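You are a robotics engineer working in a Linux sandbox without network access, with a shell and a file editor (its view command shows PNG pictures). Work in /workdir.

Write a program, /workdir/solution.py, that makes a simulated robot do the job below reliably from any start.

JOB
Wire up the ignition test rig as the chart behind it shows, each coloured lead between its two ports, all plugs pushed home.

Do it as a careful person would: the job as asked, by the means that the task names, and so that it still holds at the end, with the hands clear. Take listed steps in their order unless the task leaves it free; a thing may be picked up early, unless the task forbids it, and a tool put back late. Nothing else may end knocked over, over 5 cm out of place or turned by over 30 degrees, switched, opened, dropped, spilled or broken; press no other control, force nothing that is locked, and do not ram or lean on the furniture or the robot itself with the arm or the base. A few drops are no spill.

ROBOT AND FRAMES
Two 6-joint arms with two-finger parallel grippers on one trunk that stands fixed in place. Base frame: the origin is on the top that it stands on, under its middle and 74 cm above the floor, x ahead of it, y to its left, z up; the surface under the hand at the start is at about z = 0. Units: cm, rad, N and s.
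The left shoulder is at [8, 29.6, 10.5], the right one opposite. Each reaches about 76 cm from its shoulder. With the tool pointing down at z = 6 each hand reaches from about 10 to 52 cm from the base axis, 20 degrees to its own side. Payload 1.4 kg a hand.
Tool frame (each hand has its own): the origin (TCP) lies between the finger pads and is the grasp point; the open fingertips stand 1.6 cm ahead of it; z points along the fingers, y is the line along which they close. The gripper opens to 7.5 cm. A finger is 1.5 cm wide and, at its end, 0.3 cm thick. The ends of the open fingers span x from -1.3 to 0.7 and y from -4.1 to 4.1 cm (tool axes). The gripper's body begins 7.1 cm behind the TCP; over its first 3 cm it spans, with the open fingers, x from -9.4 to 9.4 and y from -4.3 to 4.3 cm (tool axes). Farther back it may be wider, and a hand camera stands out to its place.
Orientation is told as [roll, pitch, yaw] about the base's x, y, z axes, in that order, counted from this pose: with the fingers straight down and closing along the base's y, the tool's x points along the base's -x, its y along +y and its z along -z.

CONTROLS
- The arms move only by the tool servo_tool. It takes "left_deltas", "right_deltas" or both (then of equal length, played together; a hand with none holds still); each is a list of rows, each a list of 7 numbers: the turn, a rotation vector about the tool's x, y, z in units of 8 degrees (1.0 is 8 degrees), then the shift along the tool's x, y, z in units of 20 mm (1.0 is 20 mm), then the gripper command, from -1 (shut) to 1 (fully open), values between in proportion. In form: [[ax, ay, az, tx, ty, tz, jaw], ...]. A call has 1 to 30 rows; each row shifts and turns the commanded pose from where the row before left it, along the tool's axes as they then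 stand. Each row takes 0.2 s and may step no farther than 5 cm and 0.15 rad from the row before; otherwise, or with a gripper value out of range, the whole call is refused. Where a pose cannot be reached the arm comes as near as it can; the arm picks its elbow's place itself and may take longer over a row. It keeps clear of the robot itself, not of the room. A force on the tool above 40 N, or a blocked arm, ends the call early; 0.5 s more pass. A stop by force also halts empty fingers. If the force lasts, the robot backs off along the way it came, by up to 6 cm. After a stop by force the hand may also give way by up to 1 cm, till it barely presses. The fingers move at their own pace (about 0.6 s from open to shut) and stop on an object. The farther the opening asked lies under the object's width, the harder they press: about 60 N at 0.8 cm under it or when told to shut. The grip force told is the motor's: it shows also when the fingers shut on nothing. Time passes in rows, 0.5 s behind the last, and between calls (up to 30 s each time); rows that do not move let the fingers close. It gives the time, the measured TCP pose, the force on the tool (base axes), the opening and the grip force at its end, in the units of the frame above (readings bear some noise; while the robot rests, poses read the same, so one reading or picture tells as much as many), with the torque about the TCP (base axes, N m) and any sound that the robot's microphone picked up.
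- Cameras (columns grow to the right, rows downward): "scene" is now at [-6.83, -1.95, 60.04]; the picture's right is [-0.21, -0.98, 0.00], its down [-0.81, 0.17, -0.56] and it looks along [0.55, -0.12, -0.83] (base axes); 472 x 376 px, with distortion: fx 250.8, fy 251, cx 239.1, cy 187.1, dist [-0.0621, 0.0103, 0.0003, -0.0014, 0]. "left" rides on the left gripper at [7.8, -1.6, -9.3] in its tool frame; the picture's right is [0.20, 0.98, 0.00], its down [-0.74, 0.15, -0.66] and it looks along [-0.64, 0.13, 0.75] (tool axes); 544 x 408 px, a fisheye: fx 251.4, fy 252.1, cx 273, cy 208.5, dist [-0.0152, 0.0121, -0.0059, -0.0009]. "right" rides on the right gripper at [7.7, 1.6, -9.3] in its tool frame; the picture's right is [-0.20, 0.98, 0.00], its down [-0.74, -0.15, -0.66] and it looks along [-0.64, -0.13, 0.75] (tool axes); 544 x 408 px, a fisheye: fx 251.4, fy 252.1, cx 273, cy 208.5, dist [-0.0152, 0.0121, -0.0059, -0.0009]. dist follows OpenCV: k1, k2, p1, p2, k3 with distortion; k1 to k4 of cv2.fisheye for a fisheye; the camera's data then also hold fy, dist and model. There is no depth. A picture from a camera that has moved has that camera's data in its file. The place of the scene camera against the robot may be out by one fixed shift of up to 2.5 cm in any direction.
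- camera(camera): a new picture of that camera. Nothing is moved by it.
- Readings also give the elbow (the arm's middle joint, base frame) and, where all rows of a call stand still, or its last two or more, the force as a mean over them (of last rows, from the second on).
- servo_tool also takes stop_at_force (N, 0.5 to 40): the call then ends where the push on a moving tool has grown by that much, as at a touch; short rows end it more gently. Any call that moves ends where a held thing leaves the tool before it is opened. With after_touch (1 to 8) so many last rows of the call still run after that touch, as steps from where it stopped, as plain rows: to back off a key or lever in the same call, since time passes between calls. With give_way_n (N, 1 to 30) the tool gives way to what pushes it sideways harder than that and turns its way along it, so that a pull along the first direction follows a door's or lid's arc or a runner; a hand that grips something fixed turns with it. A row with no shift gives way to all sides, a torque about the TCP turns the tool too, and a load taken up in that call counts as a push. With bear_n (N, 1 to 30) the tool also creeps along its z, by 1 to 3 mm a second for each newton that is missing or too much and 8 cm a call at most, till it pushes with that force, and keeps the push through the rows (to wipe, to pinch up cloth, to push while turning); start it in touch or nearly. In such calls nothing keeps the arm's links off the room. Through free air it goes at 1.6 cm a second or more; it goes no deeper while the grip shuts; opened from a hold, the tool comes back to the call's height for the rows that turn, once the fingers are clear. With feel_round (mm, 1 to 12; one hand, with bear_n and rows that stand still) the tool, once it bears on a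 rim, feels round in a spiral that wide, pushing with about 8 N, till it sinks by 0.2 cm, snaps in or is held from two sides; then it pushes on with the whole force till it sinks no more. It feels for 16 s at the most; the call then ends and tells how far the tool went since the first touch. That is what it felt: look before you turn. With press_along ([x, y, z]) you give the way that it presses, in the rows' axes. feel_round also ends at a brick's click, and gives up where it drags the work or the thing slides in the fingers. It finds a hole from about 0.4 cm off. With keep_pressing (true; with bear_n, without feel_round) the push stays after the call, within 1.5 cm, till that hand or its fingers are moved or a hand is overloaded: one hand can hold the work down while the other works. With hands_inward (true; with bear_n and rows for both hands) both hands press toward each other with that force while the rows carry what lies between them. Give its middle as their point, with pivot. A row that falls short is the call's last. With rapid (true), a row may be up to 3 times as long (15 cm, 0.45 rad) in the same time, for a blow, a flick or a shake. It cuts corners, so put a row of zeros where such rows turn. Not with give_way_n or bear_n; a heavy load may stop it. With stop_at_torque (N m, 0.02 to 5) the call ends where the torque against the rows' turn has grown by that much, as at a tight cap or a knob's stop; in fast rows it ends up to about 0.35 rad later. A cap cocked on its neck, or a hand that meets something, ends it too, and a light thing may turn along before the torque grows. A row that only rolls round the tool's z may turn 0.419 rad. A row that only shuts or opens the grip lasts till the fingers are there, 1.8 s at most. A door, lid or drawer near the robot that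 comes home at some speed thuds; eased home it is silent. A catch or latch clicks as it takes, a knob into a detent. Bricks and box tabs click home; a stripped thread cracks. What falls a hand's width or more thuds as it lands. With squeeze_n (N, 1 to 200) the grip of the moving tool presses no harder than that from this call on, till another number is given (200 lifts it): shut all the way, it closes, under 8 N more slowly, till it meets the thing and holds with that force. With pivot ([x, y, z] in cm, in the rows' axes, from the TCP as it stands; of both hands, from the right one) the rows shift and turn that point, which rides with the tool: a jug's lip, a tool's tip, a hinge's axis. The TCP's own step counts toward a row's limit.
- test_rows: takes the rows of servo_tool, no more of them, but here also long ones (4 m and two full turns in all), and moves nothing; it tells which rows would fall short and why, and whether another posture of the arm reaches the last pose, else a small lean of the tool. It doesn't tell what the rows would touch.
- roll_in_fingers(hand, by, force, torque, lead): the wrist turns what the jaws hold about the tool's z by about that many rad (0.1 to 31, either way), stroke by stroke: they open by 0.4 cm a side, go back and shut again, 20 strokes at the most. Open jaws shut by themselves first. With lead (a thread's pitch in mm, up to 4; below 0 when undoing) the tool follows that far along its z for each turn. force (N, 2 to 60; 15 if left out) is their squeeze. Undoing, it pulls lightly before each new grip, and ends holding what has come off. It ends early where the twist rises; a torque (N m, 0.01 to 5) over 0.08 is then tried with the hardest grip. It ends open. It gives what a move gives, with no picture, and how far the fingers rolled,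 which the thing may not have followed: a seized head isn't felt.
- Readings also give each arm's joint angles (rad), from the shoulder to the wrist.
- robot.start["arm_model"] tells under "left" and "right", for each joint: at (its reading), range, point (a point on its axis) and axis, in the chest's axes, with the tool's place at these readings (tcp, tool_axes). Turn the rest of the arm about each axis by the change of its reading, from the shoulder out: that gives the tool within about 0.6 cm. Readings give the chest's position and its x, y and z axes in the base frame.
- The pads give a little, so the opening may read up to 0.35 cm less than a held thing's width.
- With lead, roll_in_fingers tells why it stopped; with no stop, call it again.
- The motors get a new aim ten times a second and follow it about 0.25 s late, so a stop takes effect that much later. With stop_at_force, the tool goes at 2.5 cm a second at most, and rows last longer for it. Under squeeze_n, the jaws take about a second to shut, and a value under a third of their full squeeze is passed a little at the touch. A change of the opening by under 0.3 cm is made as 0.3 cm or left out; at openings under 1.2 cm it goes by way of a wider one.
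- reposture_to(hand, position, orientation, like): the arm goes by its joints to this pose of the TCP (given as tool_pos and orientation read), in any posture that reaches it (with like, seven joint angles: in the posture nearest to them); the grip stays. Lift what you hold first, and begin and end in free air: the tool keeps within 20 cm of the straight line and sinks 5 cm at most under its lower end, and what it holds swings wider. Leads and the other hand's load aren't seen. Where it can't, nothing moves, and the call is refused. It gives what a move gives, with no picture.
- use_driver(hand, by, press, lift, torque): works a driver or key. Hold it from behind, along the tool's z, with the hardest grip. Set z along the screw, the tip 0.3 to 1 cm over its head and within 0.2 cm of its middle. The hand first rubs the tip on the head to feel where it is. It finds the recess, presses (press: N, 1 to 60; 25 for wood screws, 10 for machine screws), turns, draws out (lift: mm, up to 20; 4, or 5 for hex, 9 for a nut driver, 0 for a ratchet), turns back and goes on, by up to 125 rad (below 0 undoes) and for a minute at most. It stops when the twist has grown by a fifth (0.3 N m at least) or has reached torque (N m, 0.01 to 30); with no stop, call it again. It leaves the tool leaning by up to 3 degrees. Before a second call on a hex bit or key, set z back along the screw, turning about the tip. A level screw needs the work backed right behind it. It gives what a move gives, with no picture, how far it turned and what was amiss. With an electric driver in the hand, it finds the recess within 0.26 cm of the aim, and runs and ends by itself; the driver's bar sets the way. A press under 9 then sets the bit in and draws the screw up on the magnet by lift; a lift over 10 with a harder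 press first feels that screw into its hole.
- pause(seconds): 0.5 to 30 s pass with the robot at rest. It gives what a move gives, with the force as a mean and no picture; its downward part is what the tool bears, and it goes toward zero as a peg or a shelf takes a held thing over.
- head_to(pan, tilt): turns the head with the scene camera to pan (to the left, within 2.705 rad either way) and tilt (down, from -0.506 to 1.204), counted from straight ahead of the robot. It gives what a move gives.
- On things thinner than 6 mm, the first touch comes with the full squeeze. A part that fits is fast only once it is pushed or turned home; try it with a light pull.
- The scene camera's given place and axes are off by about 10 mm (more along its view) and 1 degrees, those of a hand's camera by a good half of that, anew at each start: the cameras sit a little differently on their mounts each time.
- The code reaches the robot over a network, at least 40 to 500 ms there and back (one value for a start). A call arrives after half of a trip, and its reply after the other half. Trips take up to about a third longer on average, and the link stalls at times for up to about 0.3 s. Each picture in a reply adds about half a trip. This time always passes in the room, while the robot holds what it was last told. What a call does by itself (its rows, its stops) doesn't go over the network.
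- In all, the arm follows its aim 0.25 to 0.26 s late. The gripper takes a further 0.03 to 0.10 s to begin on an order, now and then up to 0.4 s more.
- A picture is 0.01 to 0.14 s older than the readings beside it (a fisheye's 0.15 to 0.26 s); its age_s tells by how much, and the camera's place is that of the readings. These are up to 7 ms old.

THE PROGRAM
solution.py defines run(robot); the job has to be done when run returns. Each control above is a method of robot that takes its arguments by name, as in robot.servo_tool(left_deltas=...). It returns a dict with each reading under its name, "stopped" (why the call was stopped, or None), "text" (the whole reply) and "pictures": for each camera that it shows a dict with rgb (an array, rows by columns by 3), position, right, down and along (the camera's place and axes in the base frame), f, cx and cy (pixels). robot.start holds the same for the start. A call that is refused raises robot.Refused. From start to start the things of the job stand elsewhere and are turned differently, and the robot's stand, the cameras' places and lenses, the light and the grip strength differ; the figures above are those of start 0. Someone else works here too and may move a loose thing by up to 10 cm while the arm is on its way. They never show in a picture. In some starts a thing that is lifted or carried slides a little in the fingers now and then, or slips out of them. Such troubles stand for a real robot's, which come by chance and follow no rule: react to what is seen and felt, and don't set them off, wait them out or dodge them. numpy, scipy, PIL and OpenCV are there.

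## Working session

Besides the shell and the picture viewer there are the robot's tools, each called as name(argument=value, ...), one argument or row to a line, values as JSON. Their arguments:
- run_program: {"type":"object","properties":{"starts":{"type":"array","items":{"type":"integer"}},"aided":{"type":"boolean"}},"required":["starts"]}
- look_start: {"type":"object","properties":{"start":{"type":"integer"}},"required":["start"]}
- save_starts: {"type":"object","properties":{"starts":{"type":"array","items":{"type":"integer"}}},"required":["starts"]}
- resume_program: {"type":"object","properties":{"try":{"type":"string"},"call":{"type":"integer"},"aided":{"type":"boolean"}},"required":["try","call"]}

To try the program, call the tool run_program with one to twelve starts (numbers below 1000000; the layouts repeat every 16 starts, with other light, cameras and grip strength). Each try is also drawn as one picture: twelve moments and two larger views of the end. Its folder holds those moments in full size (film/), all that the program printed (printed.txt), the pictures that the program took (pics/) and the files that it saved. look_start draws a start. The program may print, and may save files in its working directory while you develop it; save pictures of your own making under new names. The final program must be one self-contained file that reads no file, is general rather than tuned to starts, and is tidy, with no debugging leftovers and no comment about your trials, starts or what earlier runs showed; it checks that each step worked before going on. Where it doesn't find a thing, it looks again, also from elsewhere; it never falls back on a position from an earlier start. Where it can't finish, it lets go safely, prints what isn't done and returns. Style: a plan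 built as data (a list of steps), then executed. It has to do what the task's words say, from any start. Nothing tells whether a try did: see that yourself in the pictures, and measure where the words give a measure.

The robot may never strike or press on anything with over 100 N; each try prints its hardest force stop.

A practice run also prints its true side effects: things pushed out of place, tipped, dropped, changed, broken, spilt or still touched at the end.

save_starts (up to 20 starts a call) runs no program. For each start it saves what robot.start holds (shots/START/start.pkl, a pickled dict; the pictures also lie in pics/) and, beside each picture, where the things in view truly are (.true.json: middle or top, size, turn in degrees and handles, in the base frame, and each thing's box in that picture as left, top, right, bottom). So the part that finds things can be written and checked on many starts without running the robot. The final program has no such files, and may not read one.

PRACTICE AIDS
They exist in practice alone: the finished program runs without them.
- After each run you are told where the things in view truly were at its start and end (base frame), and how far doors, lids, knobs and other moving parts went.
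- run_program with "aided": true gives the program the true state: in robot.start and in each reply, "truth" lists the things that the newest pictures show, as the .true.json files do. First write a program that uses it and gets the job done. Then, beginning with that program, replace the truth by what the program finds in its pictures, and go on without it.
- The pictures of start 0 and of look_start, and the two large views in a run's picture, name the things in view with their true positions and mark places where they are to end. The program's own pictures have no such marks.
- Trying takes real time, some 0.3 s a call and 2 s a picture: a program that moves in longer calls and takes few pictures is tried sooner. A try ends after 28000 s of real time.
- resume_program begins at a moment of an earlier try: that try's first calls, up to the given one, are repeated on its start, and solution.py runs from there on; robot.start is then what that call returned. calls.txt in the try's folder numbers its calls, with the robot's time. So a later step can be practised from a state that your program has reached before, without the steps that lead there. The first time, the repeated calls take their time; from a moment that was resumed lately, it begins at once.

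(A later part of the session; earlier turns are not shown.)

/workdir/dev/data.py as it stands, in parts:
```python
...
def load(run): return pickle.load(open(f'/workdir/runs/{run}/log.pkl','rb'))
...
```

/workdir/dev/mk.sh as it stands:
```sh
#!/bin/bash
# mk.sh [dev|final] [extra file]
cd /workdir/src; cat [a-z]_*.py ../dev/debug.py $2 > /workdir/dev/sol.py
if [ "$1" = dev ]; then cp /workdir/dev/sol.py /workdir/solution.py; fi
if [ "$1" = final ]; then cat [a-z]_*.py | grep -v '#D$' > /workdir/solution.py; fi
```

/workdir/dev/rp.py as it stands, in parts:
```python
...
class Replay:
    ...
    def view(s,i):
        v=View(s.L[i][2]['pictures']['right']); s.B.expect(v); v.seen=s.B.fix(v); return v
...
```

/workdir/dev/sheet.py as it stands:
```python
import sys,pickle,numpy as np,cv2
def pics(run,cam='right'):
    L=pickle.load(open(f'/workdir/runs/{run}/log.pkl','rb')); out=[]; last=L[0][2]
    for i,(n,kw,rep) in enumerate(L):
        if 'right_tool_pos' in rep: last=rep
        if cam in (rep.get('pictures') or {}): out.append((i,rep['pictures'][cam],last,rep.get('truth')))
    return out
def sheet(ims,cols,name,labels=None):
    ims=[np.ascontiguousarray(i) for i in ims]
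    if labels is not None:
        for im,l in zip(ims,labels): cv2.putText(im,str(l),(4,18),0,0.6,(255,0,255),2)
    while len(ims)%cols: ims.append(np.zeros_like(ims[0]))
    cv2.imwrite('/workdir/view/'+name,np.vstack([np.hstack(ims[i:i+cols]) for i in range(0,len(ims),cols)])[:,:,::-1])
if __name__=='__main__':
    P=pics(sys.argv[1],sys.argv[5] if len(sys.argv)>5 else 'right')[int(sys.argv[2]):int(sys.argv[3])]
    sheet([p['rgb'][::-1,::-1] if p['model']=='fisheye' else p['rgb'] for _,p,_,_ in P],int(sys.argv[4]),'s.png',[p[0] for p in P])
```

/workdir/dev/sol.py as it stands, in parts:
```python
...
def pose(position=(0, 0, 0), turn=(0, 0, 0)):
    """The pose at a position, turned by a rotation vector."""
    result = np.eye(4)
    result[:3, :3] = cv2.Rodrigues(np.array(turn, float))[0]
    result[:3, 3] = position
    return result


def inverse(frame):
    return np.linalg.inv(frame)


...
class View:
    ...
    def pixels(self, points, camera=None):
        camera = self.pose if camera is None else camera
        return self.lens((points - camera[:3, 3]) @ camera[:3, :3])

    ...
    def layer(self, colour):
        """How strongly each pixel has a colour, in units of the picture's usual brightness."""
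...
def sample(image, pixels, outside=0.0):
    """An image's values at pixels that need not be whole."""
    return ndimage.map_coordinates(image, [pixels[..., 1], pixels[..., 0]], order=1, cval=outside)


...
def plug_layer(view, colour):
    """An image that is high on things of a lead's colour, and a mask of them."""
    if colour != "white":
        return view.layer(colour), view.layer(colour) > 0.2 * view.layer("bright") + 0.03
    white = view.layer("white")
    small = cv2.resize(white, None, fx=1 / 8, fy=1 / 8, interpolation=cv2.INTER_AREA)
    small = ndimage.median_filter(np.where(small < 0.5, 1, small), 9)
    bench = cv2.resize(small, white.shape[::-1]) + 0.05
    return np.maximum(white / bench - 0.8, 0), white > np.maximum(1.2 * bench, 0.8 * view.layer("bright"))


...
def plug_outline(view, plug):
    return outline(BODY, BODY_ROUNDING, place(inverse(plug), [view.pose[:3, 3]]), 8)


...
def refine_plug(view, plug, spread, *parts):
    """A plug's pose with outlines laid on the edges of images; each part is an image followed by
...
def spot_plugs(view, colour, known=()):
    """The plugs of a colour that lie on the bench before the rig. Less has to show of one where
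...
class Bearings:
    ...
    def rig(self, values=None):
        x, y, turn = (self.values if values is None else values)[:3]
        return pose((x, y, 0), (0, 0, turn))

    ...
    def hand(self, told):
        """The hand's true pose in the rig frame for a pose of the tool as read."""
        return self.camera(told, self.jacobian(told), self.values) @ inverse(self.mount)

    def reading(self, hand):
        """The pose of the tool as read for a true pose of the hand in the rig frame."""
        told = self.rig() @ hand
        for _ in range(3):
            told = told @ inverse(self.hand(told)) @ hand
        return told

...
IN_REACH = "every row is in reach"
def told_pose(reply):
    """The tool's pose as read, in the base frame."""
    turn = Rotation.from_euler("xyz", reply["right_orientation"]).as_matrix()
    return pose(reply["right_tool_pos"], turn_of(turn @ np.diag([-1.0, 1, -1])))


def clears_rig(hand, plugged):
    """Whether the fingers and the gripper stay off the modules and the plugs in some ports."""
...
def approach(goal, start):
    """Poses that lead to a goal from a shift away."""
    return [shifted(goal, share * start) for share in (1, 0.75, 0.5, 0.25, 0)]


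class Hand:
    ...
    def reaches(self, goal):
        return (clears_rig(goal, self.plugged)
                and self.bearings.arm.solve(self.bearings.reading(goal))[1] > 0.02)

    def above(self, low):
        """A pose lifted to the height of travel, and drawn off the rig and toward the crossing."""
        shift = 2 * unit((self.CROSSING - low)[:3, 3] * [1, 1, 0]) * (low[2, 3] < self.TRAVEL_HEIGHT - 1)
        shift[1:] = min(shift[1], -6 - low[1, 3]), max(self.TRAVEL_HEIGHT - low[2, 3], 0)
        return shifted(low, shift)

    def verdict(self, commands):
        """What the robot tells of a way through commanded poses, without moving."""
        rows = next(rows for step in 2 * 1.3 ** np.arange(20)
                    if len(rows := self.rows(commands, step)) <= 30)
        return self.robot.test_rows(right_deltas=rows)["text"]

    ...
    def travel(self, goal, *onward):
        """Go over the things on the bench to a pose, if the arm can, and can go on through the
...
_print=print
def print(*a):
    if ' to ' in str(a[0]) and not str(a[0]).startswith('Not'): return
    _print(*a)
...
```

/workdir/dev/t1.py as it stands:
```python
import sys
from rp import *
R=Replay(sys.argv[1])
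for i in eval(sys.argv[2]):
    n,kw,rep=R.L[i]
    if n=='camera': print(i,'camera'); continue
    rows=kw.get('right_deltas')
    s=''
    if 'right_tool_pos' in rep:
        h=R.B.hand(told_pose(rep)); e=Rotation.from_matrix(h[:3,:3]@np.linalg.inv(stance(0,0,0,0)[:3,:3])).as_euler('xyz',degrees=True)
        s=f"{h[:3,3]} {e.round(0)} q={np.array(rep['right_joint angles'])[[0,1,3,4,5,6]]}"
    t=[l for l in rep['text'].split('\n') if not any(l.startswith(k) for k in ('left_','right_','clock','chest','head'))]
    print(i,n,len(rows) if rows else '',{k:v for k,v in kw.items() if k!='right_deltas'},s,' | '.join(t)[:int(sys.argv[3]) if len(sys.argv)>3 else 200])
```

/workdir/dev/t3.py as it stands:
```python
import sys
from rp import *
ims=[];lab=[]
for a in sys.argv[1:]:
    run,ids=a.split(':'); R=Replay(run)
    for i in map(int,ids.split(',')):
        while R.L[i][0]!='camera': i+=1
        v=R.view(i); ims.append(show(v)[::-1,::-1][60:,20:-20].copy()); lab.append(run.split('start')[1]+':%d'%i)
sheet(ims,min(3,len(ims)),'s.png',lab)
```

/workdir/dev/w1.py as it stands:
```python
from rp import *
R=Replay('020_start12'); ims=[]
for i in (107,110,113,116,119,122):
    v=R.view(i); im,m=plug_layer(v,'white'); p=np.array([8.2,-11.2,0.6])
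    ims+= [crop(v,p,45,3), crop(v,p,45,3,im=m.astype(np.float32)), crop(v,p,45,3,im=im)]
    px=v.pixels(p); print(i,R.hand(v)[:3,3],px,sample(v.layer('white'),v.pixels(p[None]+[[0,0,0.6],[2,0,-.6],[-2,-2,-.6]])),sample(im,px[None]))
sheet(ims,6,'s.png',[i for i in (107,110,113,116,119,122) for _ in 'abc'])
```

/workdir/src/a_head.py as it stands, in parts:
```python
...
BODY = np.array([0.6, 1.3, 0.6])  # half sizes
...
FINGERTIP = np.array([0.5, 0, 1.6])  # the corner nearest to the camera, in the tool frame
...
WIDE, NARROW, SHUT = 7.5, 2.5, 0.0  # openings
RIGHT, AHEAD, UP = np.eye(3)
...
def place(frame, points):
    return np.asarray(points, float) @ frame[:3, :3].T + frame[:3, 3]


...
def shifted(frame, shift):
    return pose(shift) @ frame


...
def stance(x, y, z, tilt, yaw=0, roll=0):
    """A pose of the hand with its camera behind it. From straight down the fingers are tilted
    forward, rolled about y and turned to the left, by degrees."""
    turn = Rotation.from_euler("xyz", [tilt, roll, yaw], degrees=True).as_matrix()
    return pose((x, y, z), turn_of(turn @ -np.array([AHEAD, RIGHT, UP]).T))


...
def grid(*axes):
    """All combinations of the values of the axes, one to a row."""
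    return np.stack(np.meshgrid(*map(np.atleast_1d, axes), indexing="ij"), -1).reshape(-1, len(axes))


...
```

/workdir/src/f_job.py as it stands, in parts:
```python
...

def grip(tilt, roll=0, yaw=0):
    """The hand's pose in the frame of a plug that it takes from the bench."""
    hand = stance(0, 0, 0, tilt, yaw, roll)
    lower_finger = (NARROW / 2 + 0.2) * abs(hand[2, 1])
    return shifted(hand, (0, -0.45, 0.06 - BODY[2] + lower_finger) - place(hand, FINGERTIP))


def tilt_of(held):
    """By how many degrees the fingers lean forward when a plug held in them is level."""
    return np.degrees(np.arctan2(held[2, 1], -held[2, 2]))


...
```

```bash
cd /workdir/dev; ./mk.sh; cat > w2.py <<'E'
from rp import *
import glob
# colour of plugs' tops (white & yellow) in pick-confirm pictures over many runs
for d in sorted(glob.glob('/workdir/runs/020_*')):
    run=d.split('/')[-1]; R=Replay(run); out={}
    for i,col,plug,held in R.X:
        if plug[2,3]>1: continue
        while R.L[i][0]!='camera': i-=1
        v=R.view(i); px=v.pixels(place(plug,grid([-.2,.2],[-.6,0,.6],.6)))
        rgb=np.array([sample(v.rgb[...,k],px).mean() for k in range(3)])
        out.setdefault(col,rgb)
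    raw=R.L[i][2]['pictures']['right']['rgb'].astype(np.float32); plain=raw[(np.ptp(raw,axis=2)<0.3*raw.max(2))&(raw.min(2)>50)]
    print(run,np.median(plain,0),' '.join('%s %s %.2f'%(c[0],x,x.min()/x.max()) for c,x in out.items() if c in('white','yellow')))
R=Replay('020_start12')
for i in (107,110,113):
    v=R.view(i); p=np.array([8.2,-11.2,1.2]); px=v.pixels(p[None]); print(i,[sample(v.rgb[...,k],px)[0].round(2) for k in range(3)])
E
python3 w2.py
```

```text
020_start0 [143. 132. 124.] w [1.57 1.58 1.6 ] 0.98 y [1.32 1.14 0.3 ] 0.23
020_start1 [138. 125. 112.] w [1.54 1.63 1.74] 0.89 y [1.39 1.27 0.43] 0.31
020_start10 [134. 124. 109.] w [1.54 1.6  1.69] 0.91 y [1.31 1.16 0.31] 0.24
020_start12 [114. 100.  84.] w [1.76 1.89 2.03] 0.87 y [1.63 1.49 0.37] 0.23
020_start13 [112. 100.  90.] w [1.66 1.72 1.76] 0.94 y [1.5  1.32 0.37] 0.24
020_start15 [88. 83. 77.] w [1.97 2.05 2.16] 0.91 y [1.83 1.61 0.47] 0.26
020_start2 [116. 106.  96.] w [1.7  1.73 1.76] 0.97 y [1.69 1.5  0.42] 0.25
020_start4 [113.  99.  84.] w [1.75 1.86 2.  ] 0.87 y [1.52 1.36 0.35] 0.23
020_start5 [138. 126. 115.] w [1.71 1.8  1.86] 0.92 y [1.53 1.36 0.33] 0.21
020_start6 [103.  97.  89.] w [1.74 1.82 1.92] 0.90 y [1.59 1.43 0.38] 0.24
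020_start8 [149. 136. 128.] w [1.58 1.62 1.67] 0.94 y [1.32 1.16 0.34] 0.26
020_start9 [88. 81. 76.] w [1.94 2.06 2.2 ] 0.88 y [1.84 1.66 0.46] 0.25
107 [np.float32(0.77), np.float32(0.78), np.float32(0.78)]
110 [np.float32(0.79), np.float32(0.8), np.float32(0.8)]
113 [np.float32(0.91), np.float32(0.94), np.float32(1.0)]
```

```bash
cd /workdir/dev; python3 w1.py; grep -n "cand white" ../runs/020_start12/notes.txt | head -30; python3 sm.py '020_start12'
```

```text
107 [14.5  -5.99 10.79] [340.93  23.97] [0.75 0.9  0.  ] [1.]
110 [12.12 -9.88 11.87] [313.08  80.95] [0.78 0.78 0.88] [1.06]
113 [ 24.18 -10.09  10.92] [451.89  54.37] [0.91 1.   0.94] [0.93]
116 [  0.01 -10.07  11.71] [176.35 114.43] [1.05 0.98 0.91] [0.15]
119 [ 12.17 -22.11  11.74] [326.38 190.1 ] [0.97 0.89 0.58] [1.05]
122 [ 24.22 -22.08  11.69] [424.82 176.79] [1.12 0.95 0.9 ] [1.05]
20:  36    cand white [24.11 -9.56] 13.76 0.99 [1.51 -0.03]
28:  57    cand white [24.46 -9.47] 5.43 0.58 [-0.10 1.44]
29:  57    cand white [-40.89 -19.24] -36.10 0.58 [-0.04 0.07]
31:  60    cand white [-39.72 -13.93] 41.80 0.58 [0.84 0.05]
33:  63    cand white [24.57 -9.31] 16.78 0.85 [1.09 0.15]
34:  63    cand white [9.00 -13.25] 15.41 0.87 [1.34 0.08]
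35:  63    cand white [11.52 -3.95] -74.40 0.55 [0.96 0.98]
38:  66    cand white [24.06 -9.55] 14.08 1.11 [2.57 -0.27]
95: 125    cand white [29.26 -3.02] -40.84 0.50 [-0.50 0.50]
97: 128    cand white [33.32 -1.96] -23.62 0.73 [0.11 0.92]
98: 128    cand white [30.46 -6.30] 142.39 0.62 [1.03 0.51]
99: 128    cand white [31.28 -5.22] 142.27 0.55 [1.00 0.56]
100: 128    cand white [30.27 -6.37] 139.88 0.61 [1.06 0.50]
102: 131    cand white [32.14 -2.60] -26.88 0.61 [-0.09 0.50]
103: 131    cand white [31.94 -2.81] -27.32 0.61 [-0.02 0.50]
104: 131    cand white [-40.58 -18.65] -31.61 0.61 [-0.03 0.03]
106: 134    cand white [-38.74 -14.02] 57.78 0.54 [0.53 0.50]
108: 137    cand white [31.26 -5.80] 115.26 0.62 [0.58 0.50]
109: 137    cand white [24.42 -9.35] -67.87 0.62 [0.50 0.82]
110: 137    cand white [9.35 -12.20] 49.21 0.75 [1.09 -0.25]
111: 137    cand white [6.81 -3.64] 84.26 0.61 [1.00 0.79]
122: 161    cand white [33.38 -2.06] -26.69 0.71 [-0.01 0.96]
123: 161    cand white [30.36 -6.44] 141.26 0.65 [1.07 0.50]
124: 161    cand white [33.31 -2.25] -23.55 0.69 [-0.13 0.92]
125: 161    cand white [30.35 -6.45] 140.95 0.64 [1.08 0.50]
127: 164    cand white [29.32 -5.72] 113.15 0.54 [0.78 0.57]
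128: 164    cand white [31.89 -2.70] -29.25 0.58 [0.02 0.50]
129: 164    cand white [29.23 -5.79] 112.77 0.53 [0.78 0.57]
130: 164    cand white [-40.58 -18.74] -33.00 0.58 [-0.00 0.05]
132: 167    cand white [-38.71 -14.02] 59.32 0.54 [0.53 0.50]
020_start12 clean: 14/-0.03 17/-0.00 11/-0.08 17/-0.01 17/0.04 17/-0.02
   w:PLUG !137:no plug is seen !170:no plug is seen !203:no plug is seen !236:no plug is seen 
   y:OUT @486 pick(-29 -11 7 grip 40 10 0) p snap17 gap=-0.07
```

View /workdir/view/s.png

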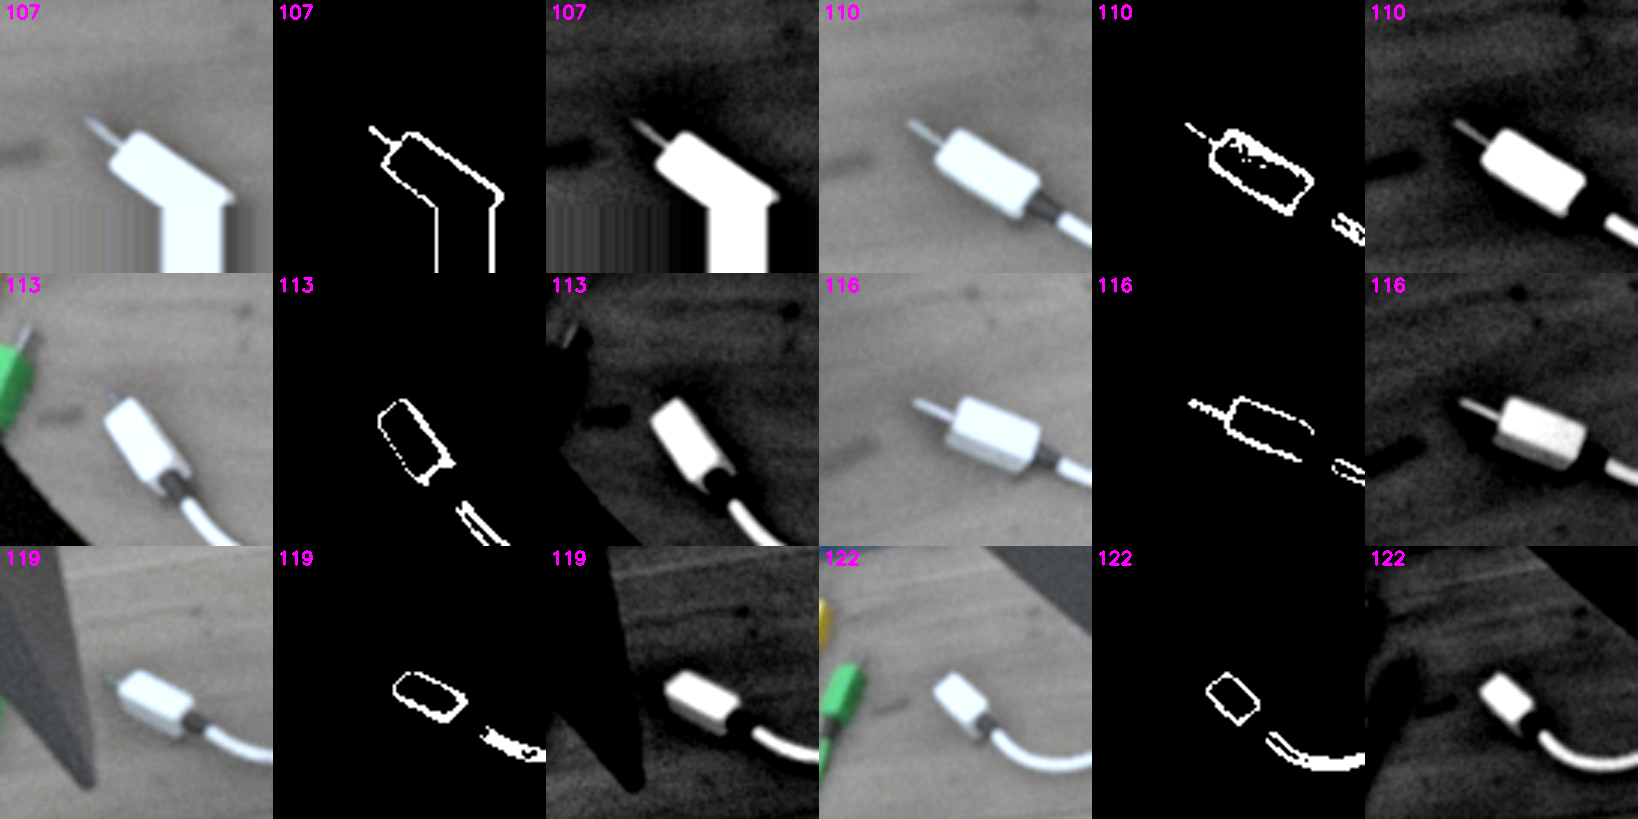

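```bash
cd /workdir/dev; python3 - <<'E'
import re
p='/workdir/src/c_plug.py'; s=open(p).read()
s=s.replace('''    return np.maximum(white / bench - 0.8, 0), white > np.maximum(1.2 * bench, 0.8 * view.layer("bright"))
''','''    least = np.maximum(1.2 * bench, 0.62 * view.layer("bright"))
    return np.maximum(white / bench - 0.8, 0), white > least
''')
open(p,'w').write(s)
E
./mk.sh; cat > w3.py <<'E'
from rp import *
import glob,sys
import sol
new=sol.plug_layer
def old(view,colour):
    im,m=new(view,colour)
    return im,m&(view.layer('white')>0.8*view.layer('bright'))
for d in sorted(glob.glob('/workdir/runs/'+sys.argv[1])):
    run=d.split('/')[-1]; R=Replay(run); rig=R.B.rig(); st={'old':[0,0,0],'new':[0,0,0]}; bad=[]
    n=0
    for i,(name,kw,rep) in enumerate(R.L[:200]):
        if name!='camera' or i<28: continue
        v=R.view(i); h=R.hand(v)
        if h[2,3]<4.5 or (2<h[2,3]<6 and h[1,3]>-6): continue
        n+=1
        if n>9: break
        tr=[place(inverse(rig),t['centre']) for t in rep['truth'] if t['name']=='white plug']
        for k,f in (('old',old),('new',new)):
            sol.plug_layer=f
            for s in spot_plugs(v,'white'):
                ok=any(np.linalg.norm(t-s.pose[:3,3])<1.3 for t in tr)
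                st[k][0 if ok and s.sure else 1 if ok else 2]+=1
                if not ok: bad.append((k,i,s.pose[:2,3].round(1).tolist(),bool(s.sure)))
    print(run,st,bad[:4],flush=True)
E
(python3 w3.py '020_start[0-4]' & python3 w3.py '020_start1[0-5]'; wait)
```

```text
Traceback (most recent call last):
  File "/workdir/dev/w3.py", line 24, in <module>
    print(run,st,bad[:4],flush=True)
    ~~~~~^^^^^^^^^^^^^^^^^^^^^^^^^^^
TypeError: print() got an unexpected keyword argument 'flush'
Traceback (most recent call last):
  File "/workdir/dev/w3.py", line 24, in <module>
    print(run,st,bad[:4],flush=True)
    ~~~~~^^^^^^^^^^^^^^^^^^^^^^^^^^^
TypeError: print() got an unexpected keyword argument 'flush'
```

```bash
cd /workdir/dev; python3 sm.py '020_start9' '020_start13' '020_start4'; python3 t1.py 020_start9 'range(640,662)' 120 | cut -c1-260
```

```text
020_start4 yellow-first clean: 14/-0.04 14/-0.01 23/-0.03 14/-0.08 14/-0.04 17/0.00
   g:UNIT @208 pick(26 -18 -11) p lay(30.50,-7.00) @269 pick(30 -6 -3) p snap14 gap=-0.10 
   y:FEED @397 pick(6 -10 -58) !408:the plug has to be taken anew lay(-3.80,-7.00) @425 pick(-3 -6 2) p snap17 gap=-0.05 
020_start9 clean: 14/-0.05 14/0.01 23/-0.04 20/-0.01 17/-0.03
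   g:UNIT @159 pick(22 -4 33) !173:another lead is caught on the plug lay(30.50,-7.00) @206 pick(28 -4 -6) !220:another lead is caught on the plug lay(31.50,-7.00) @253 pick(28 -4 -3 grip 40 10 0) !268:the plug has to be taken anew lay(31.50,-8.50) @301 pick(35 -10 -5) p snap14 gap=-0.11 
   r:BATT @419 pick(-28 -11 -5 grip 40 10 0) p !431:the plug has slid in the fingers lay(-26.00,-7.00) @448 pick(-26 -5 -1) p snap14 gap=-0.00 
   y:OUT @647 pick(-32 -13 15 grip -20 0 -20) !658:something is under the fingers !777:the plug is out of reach @844 pick(-32 -13 15 grip -20 0 -20) !855:something is under the fingers @926 pick(-32 -13 14 grip -20 0 -20) !937:something is under the fingers
020_start13 clean: 11/-0.06 23/-0.03 14/-0.10 17/-0.01 20/-0.05 17/-0.04
   w:PLUG @86 pick(7 -8 26) !92:something is under the fingers @102 pick(7 -7 31) !109:something is under the fingers @119 pick(7 -7 32) !126:something is under the fingers @136 pick(7 -7 31) p snap11 gap=0.01 
   r:BATT @294 pick(-19 -14 -0 grip 40 0 -20) p snap17 gap=-0.02 
640 test_rows 18 {}  right hand would fall short: row 8, 9, 10, 11, 12, 13, 14 (row 8: the arm would meet the robot's body; short by 1.3 cm a
641 test_rows 22 {}  right hand would fall short: row 15, 16, 17, 18 (row 15: the arm would meet the robot's body; short by 1.2 cm and 0.0 ra
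642 test_rows 19 {}  right hand would fall short: row 13, 14, 15 (row 13: the arm would meet the robot's body; short by 0.7 cm and 0.0 rad; n
643 test_rows 18 {}  right hand would fall short: row 8, 9, 10, 11, 12, 13, 14 (row 8: the arm would meet the robot's body; short by 1.0 cm a
644 test_rows 19 {}  right hand would fall short: row 11, 12, 13, 14, 15 (row 11: the arm would meet the robot's body; short by 0.8 cm and 0.
645 test_rows 22 {}  right hand would fall short: row 12, 13, 14, 15, 16, 17, 18 (row 12: the arm would meet the robot's body; short by 0.8 c
646 test_rows 18 {}  every row is in reach
647 servo_tool 8 {} [-32.32 -13.     5.61] [-20.  -2.  -4.] q=[1.3  0.46 1.64 1.28 1.42 0.59] right joints allow a turn about the tool's z of: [1.396, -1.745]
648 camera
649 servo_tool 4 {} [-32.32 -12.77   3.1 ] [-21.   0.  -6.] q=[1.28 0.49 1.71 1.18 1.38 0.6 ] right joints allow a turn about the tool's z of: [1.396, -1.745]
650 servo_tool 3 {} [-32.33 -12.75   3.03] [-21.   0.  -6.] q=[1.28 0.5  1.7  1.19 1.38 0.6 ] right joints allow a turn about the tool's z of: [1.396, -1.745]
651 servo_tool 3 {} [-32.31 -12.73   3.01] [-20.   0.  -6.] q=[1.28 0.49 1.71 1.18 1.39 0.6 ] right joints allow a turn about the tool's z of: [1.396, -1.745]
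652 servo_tool 3 {} [-32.31 -12.72   3.01] [-20.  -0.  -6.] q=[1.28 0.5  1.71 1.18 1.39 0.6 ] right joints allow a turn about the tool's z of: [1.396, -1.745]
653 servo_tool 3 {} [-32.38 -12.73   3.07] [-20.  -0.  -6.] q=[1.28 0.5  1.7  1.19 1.39 0.6 ] right joints allow a turn about the tool's z of: [1.396, -1.745]
654 servo_tool 3 {} [-32.37 -12.73   2.94] [-20.   0.  -6.] q=[1.28 0.49 1.71 1.18 1.39 0.6 ] right joints allow a turn about the tool's z of: [1.396, -1.745]
655 servo_tool 11 {'stop_at_force': 4} [-32.3  -12.84   2.86] [-20.  -0.  -6.] q=[1.28 0.5  1.71 1.18 1.39 0.6 ] right joints allow a turn about the tool's z of: [1.396, -1.745] | stopped in row 3 (right hand): the force on the tool 
656 servo_tool 10 {'stop_at_force': 8} [-32.36 -12.82   2.72] [-20.  -0.  -6.] q=[1.28 0.5  1.71 1.17 1.39 0.6 ] right joints allow a turn about the tool's z of: [1.396, -1.571] | stopped in row 4 (right hand): the force on the tool 
657 servo_tool 10 {'stop_at_force': 12} [-32.37 -12.87   2.7 ] [-20.   0.  -6.] q=[1.28 0.5  1.72 1.17 1.39 0.6 ] right joints allow a turn about the tool's z of: [1.396, -1.571] | stopped in row 5 (right hand): the force on the tool 
658 servo_tool 3 {} [-32.36 -12.8    2.83] [-20.  -0.  -6.] q=[1.28 0.5  1.71 1.18 1.39 0.6 ] right joints allow a turn about the tool's z of: [1.396, -1.571]
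659 servo_tool 4 {} [-32.35 -12.68   4.74] [-20.   0.  -6.] q=[1.28 0.47 1.67 1.24 1.39 0.6 ] right joints allow a turn about the tool's z of: [1.396, -1.92]
660 servo_tool 4 {} [-30.43 -12.33   8.56] [-20.   0.  -6.] q=[1.23 0.41 1.6  1.38 1.4  0.55] right joints allow a turn about the tool's z of: [1.396, -2.793]
661 test_rows 9 {}  every row is in reach
```

```bash
cd /workdir/dev; sed -i 's/,flush=True//' w3.py; (python3 w3.py '020_start[0-4]' & python3 w3.py '020_start1[0-5]'; wait)
```

```text
020_start10 {'old': [8, 0, 0], 'new': [8, 0, 0]} []
020_start12 {'old': [2, 0, 0], 'new': [10, 4, 0]} []
020_start13 {'old': [8, 1, 0], 'new': [8, 1, 0]} []
020_start15 {'old': [6, 0, 0], 'new': [6, 0, 0]} []
020_start0 {'old': [8, 0, 1], 'new': [8, 0, 1]} [('old', 91, [17.6, -5.1], False), ('new', 91, [17.6, -5.1], False)]
020_start1 {'old': [8, 0, 0], 'new': [9, 0, 0]} []
020_start2 {'old': [0, 0, 8], 'new': [0, 0, 8]} [('old', 30, [22.7, -4.9], True), ('new', 30, [22.7, -4.9], True), ('old', 33, [22.7, -4.9], True), ('new', 33, [22.7, -4.9], True)]
020_start4 {'old': [8, 1, 0], 'new': [9, 1, 0]} []
```

```bash
cd /workdir/dev; python3 t3.py 020_start9:600,648,662 020_start13:87,103,137; grep -n "touch\|plug \[" ../runs/020_start9/notes.txt | tail -14 | cut -c1-200; grep -n "touch\|plug \[" ../runs/020_start13/notes.txt | sed -n 6,26p | cut -c1-200; python3 - <<'E'
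from rp import *
R=Replay('020_start9')
for i in range(650,659): print(i,R.L[i][2].get('right_wrist_force'),R.L[i][2].get('right_tool_pos'),R.L[i][2].get('right_elbow'))
print(R.L[655][2]['text'][-600:])
E
```

```text
609: 569    plug [-3.75 -1.79 4.16] [0.68 -1.16 1.09] truth [-3.26 -1.12 4.20] -44.00 91
617: 580    plug [-3.77 -1.27 4.23] [-0.01 2.13 0.52] truth [-3.33 -0.48 4.20] -45.00 90
635: 648    plug [-32.55 -13.15 0.60] [-0.00 -0.00 14.35] truth [-32.22 -12.26 0.60] -30.00 90
643: 655       touch 4 1.47 stopped in row 3 (
645: 656       touch 8 1.32 stopped in row 4 (
647: 657       touch 12 1.30 stopped in row 5 (
674: 845    plug [-32.45 -13.14 0.60] [-0.00 -0.00 14.54] truth [-32.08 -12.26 0.60] -30.00 90
682: 852       touch 4 1.42 stopped in row 4 (
684: 853       touch 8 1.38 stopped in row 4 (
686: 854       touch 12 1.31 stopped in row 6 (
705: 927    plug [-32.31 -13.16 0.60] [-0.00 -0.00 15.05] truth [-31.94 -12.26 0.60] -31.00 90
713: 934       touch 4 1.51 stopped in row 4 (
715: 935       touch 8 1.35 stopped in row 4 (
717: 936       touch 12 1.29 stopped in row 5 (
67:  69    plug [25.49 -1.77 4.18] [0.76 -0.83 0.26] truth [25.15 -1.73 4.20] -45.00 91
73:  78    plug [25.51 -1.24 4.20] [-0.11 3.04 0.02] truth [25.08 -1.24 4.20] -45.00 90
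82:  87    plug [7.57 -7.90 0.60] [0.01 -0.01 25.84] truth [7.24 -7.99 0.70] -18.00 88
84:  89       touch 4 1.24 stopped in row 4 (
85:  90       touch 8 1.19 stopped in row 4 (
86:  91       touch 12 1.16 stopped in row 5 (
95: 103    plug [7.54 -7.91 0.60] [0.00 -0.01 32.32] truth [7.10 -7.99 0.70] -13.00 87
98: 106       touch 4 1.33 stopped in row 4 (
99: 107       touch 8 1.31 stopped in row 3 (
100: 108       touch 12 1.29 stopped in row 6 (
109: 120    plug [7.55 -7.92 0.60] [0.00 -0.01 32.03] truth [7.10 -7.99 0.70] -13.00 87
112: 123       touch 4 1.37 stopped in row 3 (
113: 124       touch 8 1.36 stopped in row 3 (
114: 125       touch 12 1.34 stopped in row 5 (
123: 137    plug [7.54 -7.91 0.60] [0.00 -0.01 31.16] truth [7.10 -7.99 0.70] -13.00 87
126: 140       touch 4 1.21 stopped in row 4 (
127: 141       touch 8 0.19 stopped in row 9 (
134: 148    plug [16.10 -5.32 5.09] [-3.33 0.55 0.35] truth [15.67 -5.25 5.00] -44.00 87
144: 154    plug [14.52 -3.43 4.18] [-0.01 0.21 -0.29] truth [14.11 -3.41 4.10] -45.00 91
151: 157    plug [14.54 -3.12 4.23] [0.20 -0.10 0.11] truth [14.18 -3.05 4.20] -45.00 91
165: 168    plug [14.51 -1.73 4.19] [0.26 -0.61 0.26] truth [14.12 -1.71 4.20] -45.00 91
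650 [-1.9, -2.5, 2.4] [8.95, -0.84, 2.39] [10.2, -15.99, 33.7]
651 [-1.5, -2.4, -0.6] [8.99, -0.83, 2.38] [10.19, -16.1, 33.81]
652 [-2.4, -4.0, -0.1] [8.99, -0.83, 2.37] [10.2, -16.09, 33.68]
653 [-2.2, -3.9, 1.0] [8.94, -0.79, 2.43] [10.07, -16.0, 33.7]
654 [0.5, 0.8, 1.4] [8.94, -0.79, 2.31] [10.1, -16.12, 33.8]
655 [-0.3, 1.2, 0.7] [8.92, -0.92, 2.22] [10.19, -16.0, 33.7]
656 [-0.1, -2.6, 0.6] [8.89, -0.86, 2.08] [10.09, -15.98, 33.71]
657 [-0.6, -2.6, 1.8] [8.84, -0.89, 2.06] [10.09, -15.98, 33.71]
658 [-1.2, -2.4, 0.1] [8.9, -0.85, 2.19] [10.18, -15.99, 33.71]
rientation: [0.01, 0.304, 0.66]
right_wrist_force: [-0.3, 1.2, 0.7]
right_torque: [-0.06, 0.01, 0.0]
right_opening: 2.45
right_grip_force: 0.0
right_joint angles: [1.281, 0.497, 0.0, 1.712, 1.176, 1.386, 0.6]
right_elbow: [10.19, -16.0, 33.7]
right joints allow a turn about the tool's z of: [1.396, -1.745]
chest position: [-0.0, 0.02, 10.5]
chest axes: [[1.0, 0.0, 0.0], [0.0, 1.0, 0.0], [0.0, 0.0, 1.0]]
head pan, tilt: [-0.442, 0.969]
stopped in row 3 (right hand): the force on the tool changed by as much as was asked; the commanded pose now lies on the row's line, as far along as the tool got
```

View /workdir/view/s.png

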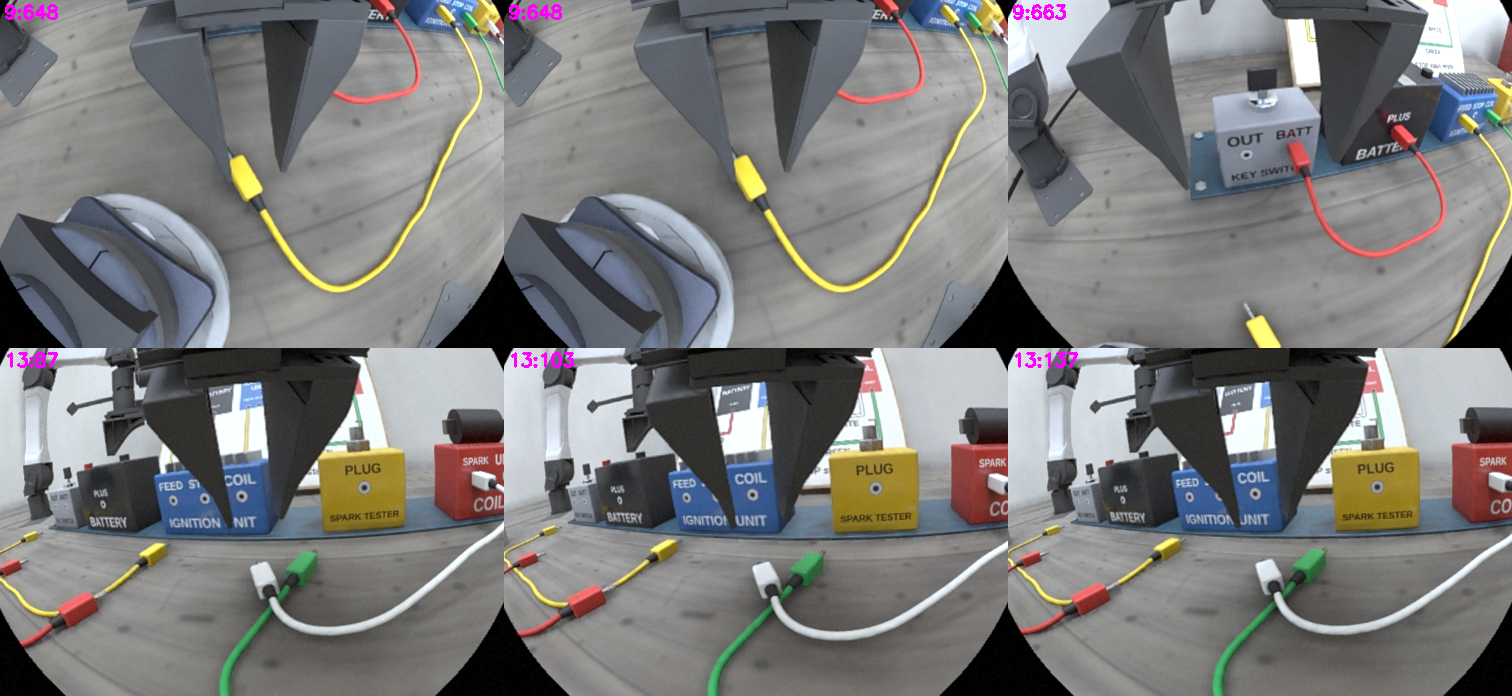

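```bash
cd /workdir/dev; cat > z1.py <<'E'
from rp import *
import glob
for run in ('020_start9','020_start2','020_start5','020_start15'):
    R=Replay(run); print(run)
    for i,col,plug,held in R.X:
        if plug[2,3]>1 or abs(plug[2,3]-0.6)>0.01: continue
        j=i
        while R.L[j][0]!='camera': j-=1
        v=R.view(j); im,m=plug_layer(v,col); h=R.hand(v)
        p=plug
        for _ in range(2): p=refine_plug(v,p,[2,2,2,.001,.001,.3],(im,*plug_outline(v,p)))
        t=[l.split() for l in R.notes if 'touch' in l and i<int(l.split()[0])<i+12]
        k=int(t[-1][0]) if t else i
        told=told_pose(R.L[k][2]); low=place(told,[[.5,0,1.6],[-.6,0,1.6]])[:,2].min()
        print('  ',i,col,plug[:2,3],'marks',len(v.seen),'free z %.2f'%p[2,3],'left',t[-1][3] if t else None,'read tip z %.2f'%low,'tilt %.0f'%np.degrees(np.arccos(-h[2,2])))
E
python3 z1.py
```

```text
020_start9
   39 white [ 28.52 -13.23] marks 11 free z 0.61 left 0.24 read tip z 0.40 tilt 40
   85 white [  9.4  -10.67] marks 13 free z 0.53 left 0.19 read tip z 0.15 tilt 40
   160 green [22.14 -4.9 ] marks 6 free z 0.36 left 0.06 read tip z 0.08 tilt 40
   207 green [28.65 -3.5 ] marks 4 free z 1.28 left 0.05 read tip z 0.31 tilt 39
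   256 green [27.88 -3.78] marks 5 free z 1.97 left 0.06 read tip z 0.53 tilt 40
   302 green [ 35.22 -10.64] marks 4 free z 0.47 left 0.13 read tip z 0.32 tilt 40
   364 green [ -1.45 -19.35] marks 12 free z 0.57 left 0.25 read tip z 0.09 tilt 39
   420 red [-28.47 -11.19] marks 10 free z 0.60 left 0.41 read tip z 1.17 tilt 41
   449 red [-26.62  -5.75] marks 12 free z 0.46 left 0.27 read tip z 0.81 tilt 40
   492 red [-8.82 -9.98] marks 10 free z 0.52 left 0.36 read tip z 0.58 tilt 42
   541 yellow [-3.9  -9.66] marks 12 free z 0.51 left 0.22 read tip z 0.46 tilt 40
   648 yellow [-32.55 -13.15] marks 0 free z 0.47 left 1.30 read tip z 0.35 tilt 20
   845 yellow [-32.45 -13.14] marks 0 free z 0.60 left 1.31 read tip z 0.34 tilt 21
   927 yellow [-32.31 -13.16] marks 0 free z 0.81 left 1.29 read tip z 0.32 tilt 21
020_start2
   39 white [22.67 -4.9 ] marks 13 free z 0.53 left 0.16 read tip z 1.21 tilt 40
   83 white [ 9.47 -5.42] marks 18 free z 0.24 left 0.12 read tip z 1.12 tilt 40
   142 green [  7.44 -11.56] marks 13 free z 0.53 left 0.21 read tip z 1.15 tilt 40
   188 green [ 35.95 -10.01] marks 3 free z 0.45 left 0.10 read tip z 1.27 tilt 40
   245 red [-28.29  -9.43] marks 12 free z 0.56 left 0.30 read tip z 1.82 tilt 41
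   290 red [-12.4   -5.55] marks 14 free z 0.53 left 0.19 read tip z 1.30 tilt 40
   347 yellow [ -3.5  -12.34] marks 12 free z 0.54 left 0.20 read tip z 1.26 tilt 40
   444 yellow [-32.3  -12.38] marks 2 free z -0.25 left 0.65 read tip z 0.62 tilt 5
   488 yellow [-30.02 -10.07] marks 7 free z 0.64 left 0.39 read tip z 2.22 tilt 44
   536 yellow [-29.97  -8.95] marks 6 free z 0.60 left 0.31 read tip z 1.69 tilt 41
020_start5
   39 white [25.55 -9.22] marks 10 free z 0.43 left 0.14 read tip z -0.38 tilt 40
   84 white [10.24 -6.17] marks 18 free z 0.29 left 0.11 read tip z -0.42 tilt 40
   137 green [32.77 -6.15] marks 3 free z 0.37 left 0.03 read tip z -0.30 tilt 40
   188 green [  4.42 -12.2 ] marks 13 free z 0.38 left 0.10 read tip z -0.36 tilt 40
   267 yellow [-18.49  -5.05] marks 12 free z 0.37 left 0.24 read tip z 0.20 tilt 40
   335 yellow [  0.83 -22.73] marks 1 free z -0.09 left -0.24 read tip z 0.15 tilt 40
   365 yellow [-3.65 -4.18] marks 13 free z 0.38 left 0.17 read tip z -0.33 tilt 41
   433 red [-27.94 -11.1 ] marks 2 free z 0.63 left 0.43 read tip z 0.42 tilt 27
   467 red [-26.02  -6.68] marks 11 free z 0.52 left 0.22 read tip z 0.14 tilt 41
   522 red [ -8.73 -10.91] marks 8 free z 0.21 left 0.65 read tip z 0.38 tilt 41
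020_start15
   39 white [ 26.59 -11.45] marks 11 free z 0.58 left 0.34 read tip z 0.58 tilt 40
   85 white [  9.5  -10.58] marks 12 free z 0.55 left 0.24 read tip z 0.25 tilt 40
   138 green [  6.3  -11.46] marks 14 free z 0.54 left 0.35 read tip z 0.58 tilt 40
   184 green [ 35.02 -11.47] marks 3 free z 0.62 left 0.41 read tip z 0.82 tilt 40
   237 red [-27.24 -12.49] marks 12 free z 0.78 left 0.49 read tip z 1.16 tilt 40
   283 red [-10.59  -7.99] marks 10 free z 0.62 left 0.46 read tip z 0.91 tilt 40
   330 yellow [-5.27 -7.84] marks 11 free z 0.46 left 0.34 read tip z 0.79 tilt 40
   388 yellow [-34.11  -8.41] marks 6 free z 0.77 left 0.48 read tip z 1.99 tilt 43
   427 yellow [-29.87  -7.43] marks 5 free z 0.43 left 0.47 read tip z 1.18 tilt 39
```

```bash
cd /workdir/dev; cat > z2.py <<'E'
from rp import *
import glob,json
for s in range(16):
    seen={}
    for f in glob.glob(f'/workdir/shots/{s}/**/*.true.json',recursive=True):
        t=json.load(open(f)); t=t if isinstance(t,list) else t.get('things',t)
        for x in t:
            if x['name'].endswith(' plug'): seen[(x['name'][0],)+tuple(x['centre'])]=x
    rig=pose((41.3,-15.3,0) if s!=5 else (37.75,-11.75,0),(0,0,-np.pi/4))
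    print(s,' '.join('%s(%.0f,%.0f,%d)'%(k[0],*place(inverse(rig),k[1:])[:2],x['yaw']+45) for k,x in sorted(seen.items()) if k[0] in 'ry'))
E
python3 z2.py; grep -h "PICK" ../runs/0{18,19,20}_*/notes.txt | grep -v "grip \[40  0  0\]" | cut -c6- | sort | head -70
```

```text
0 r(-28,-8,-13) r(-14,-10,0) y(-35,-6,0) y(-6,-6,-1)
1 r(-16,-7,-26) r(-2,-14,-25) y(-36,-5,-2) y(-9,-4,8)
2 r(-28,-9,13) r(-13,-6,13) y(-33,-12,0) y(-4,-12,0)
3 r(-24,-5,-21) r(-9,-11,-21) y(-32,-9,-2) y(-3,-10,-2)
4 r(-16,-9,-6) r(0,-10,-6) y(-24,-8,-22) y(3,-19,-22)
5 r(-28,-11,-10) r(-12,-13,-8) y(-19,-5,-34) y(6,-20,-39)
6 r(-23,-13,24) r(-9,-7,24) y(-31,-10,10) y(-2,-5,10)
7 r(-18,-9,-4) r(-2,-10,-2) y(-36,-5,0) y(-7,-5,0)
8 r(-15,-21,24) r(-0,-14,24) y(-36,-6,0) y(-7,-6,0)
9 r(-28,-11,-4) r(-13,-12,-3) y(-33,-13,7) y(-4,-9,7)
10 r(-17,-14,-18) r(-1,-19,-20) y(-31,-5,-8) y(-2,-9,-7)
11 r(-24,-10,13) r(-8,-6,13) y(-32,-8,2) y(-3,-7,2)
12 r(-15,-10,-38) r(-3,-20,-36) y(-30,-11,14) y(-1,-6,10)
13 r(-19,-14,0) r(-3,-14,-6) y(-32,-6,2) y(-3,-5,1)
14 r(-17,-11,-34) r(-4,-20,-34) y(-32,-9,7) y(-3,-6,7)
15 r(-27,-13,14) r(-12,-9,15) y(-34,-8,2) y(-5,-8,1)
PICK green [28.34 -4.01] -3.68 grip [40 10  0]
PICK green [31.92 -5.38] 3.16 grip [ 40 -10   0]
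PICK green [31.93 -5.38] 3.68 grip [ 40 -10   0]
PICK green [32.46 -10.64] 19.43 grip [ 40 -10   0]
PICK green [35.38 -5.68] 8.82 grip [ 40 -10 -20]
PICK green [35.38 -5.68] 9.74 grip [ 40 -10 -20]
PICK green [36.76 -7.29] 10.22 grip [ 40 -10 -20]
PICK red [-14.96 -20.80] 24.11 grip [40 20 20]
PICK red [-16.66 -13.74] -18.94 grip [ 40   0 -20]
PICK red [-19.26 -13.88] -0.74 grip [ 40   0 -20]
PICK red [-19.32 -14.26] -0.42 grip [ 40   0 -20]
PICK red [-23.44 -13.43] 24.19 grip [40  0 20]
PICK red [-26.01 -5.91] -7.14 grip [40  0 20]
PICK red [-26.06 -6.82] -17.30 grip [40  0 20]
PICK red [-28.08 -11.29] -10.04 grip [25 10  0]
PICK red [-28.10 -11.28] -10.82 grip [25 10  0]
PICK red [-28.39 -9.64] 13.40 grip [40 10  0]
PICK red [-28.40 -11.53] -2.51 grip [40 10  0]
PICK red [-28.68 -11.60] -5.11 grip [40 10  0]
PICK red [-29.56 -3.68] -9.83 grip [40 30  0]
PICK red [-31.84 -7.59] 9.25 grip [40 10  0]
PICK red [-32.09 -11.88] 39.86 grip [40 10  0]
PICK red [-32.14 -11.45] 37.91 grip [ -5  10 -20]
PICK yellow [-29.78 -11.81] 7.80 grip [40 10  0]
PICK yellow [-29.94 -9.21] 0.83 grip [40 10  0]
PICK yellow [-29.98 -10.39] 0.36 grip [40 20  0]
PICK yellow [-30.84 -10.58] 8.86 grip [40 10 20]
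PICK yellow [-30.85 -10.57] 9.12 grip [40 10 20]
PICK yellow [-30.85 -5.14] -10.31 grip [40  0 20]
PICK yellow [-30.87 -5.11] -8.33 grip [40  0 20]
PICK yellow [-31.47 -8.18] 2.57 grip [40 10  0]
PICK yellow [-31.59 -9.41] 7.09 grip [40 10  0]
PICK yellow [-31.92 -8.74] -4.24 grip [25  0  0]
PICK yellow [-32.37 -12.40] 11.91 grip [ -5   0 -20]
PICK yellow [-32.38 -12.43] 11.14 grip [ -5   0 -20]
PICK yellow [-32.38 -13.20] 14.26 grip [-20   0 -20]
PICK yellow [-32.42 -12.46] 11.26 grip [ -5   0 -20]
PICK yellow [-32.54 -13.17] 15.14 grip [-20   0 -20]
PICK yellow [-32.59 -13.13] 14.18 grip [ -5   0 -20]
PICK yellow [-32.63 -13.13] 15.10 grip [-20   0 -20]
PICK yellow [-33.98 -8.70] 15.50 grip [40 20  0]
PICK yellow [-34.05 -8.70] 16.27 grip [40 20  0]
PICK yellow [-34.33 -6.68] 14.01 grip [40 10  0]
PICK yellow [-35.69 -6.31] 25.08 grip [40 10  0]
PICK yellow [-35.76 -6.32] 24.69 grip [40 10  0]
PICK yellow [-35.88 -4.89] 18.00 grip [40 10  0]
PICK yellow [2.12 -22.21] -70.56 grip [ 40   0 -20]
PICK yellow [2.33 -20.46] -64.88 grip [ 40 -10   0]
```

```bash
cd /workdir/dev; cp -r ../src /tmp/src_020; python3 - <<'E'
p='/workdir/src/f_job.py'; s=open(p).read()
old=s[s.index('def grip(tilt'):s.index('def tilt_of')]
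new='''def grip(tilt, roll=0, yaw=0):
    """The hand's pose in the frame of a plug that it takes from the bench. A yaw turns it about
    the middle of the pads, which lies the farther ahead the less the fingers lean."""
    hand = stance(0, 0, 0, tilt, 0, roll)
    lower_finger = (NARROW / 2 + 0.2) * abs(hand[2, 1])
    hand = shifted(hand, (0, -0.45, 0.06 - BODY[2] + lower_finger) - place(hand, FINGERTIP))
    middle = (0.2 - tilt / 60) * AHEAD
    return pose(middle, np.radians(yaw) * UP) @ shifted(hand, -middle)


'''
s=s.replace(old,new)
open(p,'w').write(s)
E
cat > x5.py <<'E'
def _probe(job):
    hand=job.hand; hand.asked_opening=NARROW; hand.travel(stance(-22,-9,11,20))
    for plug in (pose((-32.5,-13.1,.6),(0,0,.25)),):
        for tilt in (25,10,-5,-20,-35):
            line=[]
            for yaw in (-35,-20,0,20,35):
                s=''
                for roll in (-10,0,10,20,30):
                    goal,*onward=approach(plug@grip(tilt,roll,yaw),4.5*UP)
                    if not all(hand.reaches(e) for e in (goal,*onward)):
                        s+='r' if all(clears_rig(e,()) for e in (goal,*onward)) else 'c'; continue
                    spare=[shifted(each,(side,-0.6,-1)) for each in onward[::-2] for side in (-0.6,0.6)]
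                    way=[hand.above(goal),goal,*onward]
                    v=hand.verdict([job.bearings.reading(e) for e in way+spare])
                    if IN_REACH in v: s+='#'
                    else:
                        v=hand.verdict([job.bearings.reading(e) for e in way])
                        s+='+' if IN_REACH in v else 'b' if 'body' in v else '.'
                line.append(s)
            _print(tilt,*line)
_plan=make_plan
def make_plan(): return _plan()[:2]+[(_probe,)]
E
./mk.sh dev /workdir/dev/x5.py
```

```text
(no output)
```

run_program(
  starts=[9],
  aided=true,
)

```text
start 9: the program ran to its end; ended at 93 s after 175 calls; force stops 0; side effects: none; picture: runs/021_start9/film.png
truly, at the start (base frame, cm): red lead middle [13.9, -13.1, 0.3]; red plug middle [13.1, -3.2, 0.6], turned -49.0 degrees; red plug middle [23.7, -15.2, 0.6], turned -48.0 degrees; yellow lead middle [14.8, -17.4, 0.2]; yellow plug middle [9.0, -1.3, 0.6], turned -38.0 degrees; yellow plug middle [31.8, -19.2, 0.6], turned -38.0 degrees; green lead middle [38.0, -40.4, 0.2]; green plug middle [26.1, -27.5, 0.6], turned -8.0 degrees; green plug middle [53.6, -34.2, 0.6], turned -12.0 degrees; white lead middle [42.6, -42.0, 0.4]; white plug middle [41.5, -31.4, 0.6], turned -42.0 degrees; white plug middle [52.2, -44.7, 0.6], turned -51.0 degrees
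truly, at the end (base frame, cm): red lead middle [13.9, -13.1, 0.3]; red plug middle [13.1, -3.2, 0.6], turned -49.0 degrees; red plug middle [23.7, -15.2, 0.6], turned -48.0 degrees; yellow lead middle [14.8, -17.4, 0.2]; yellow plug middle [9.0, -1.3, 0.6], turned -38.0 degrees; yellow plug middle [31.8, -19.2, 0.6], turned -38.0 degrees; green lead middle [38.0, -40.4, 0.2]; green plug middle [26.1, -27.5, 0.6], turned -8.0 degrees; green plug middle [53.6, -34.2, 0.6], turned -12.0 degrees; white lead middle [42.6, -42.0, 0.4]; white plug middle [41.5, -31.4, 0.6], turned -42.0 degrees
25 bb+## bb+## bb+## b+### b+###
10 bb### b+### b+### b+### b+###
-5 bb### b#### b+### b+### b+###
-20 ##### +#### ##### b+### b+#.r
-35 c#### r.### rrrrr rrrrr rrrrr
Not connected: red to KEY BATT, red to BATTERY PLUS, yellow to KEY OUT, yellow to UNIT FEED, green to UNIT COIL, green to COIL UNIT, white to COIL SPARK, white to TESTER PLUG
calls 176 pics 9 clock 35.6 real 88 troubles 0
```

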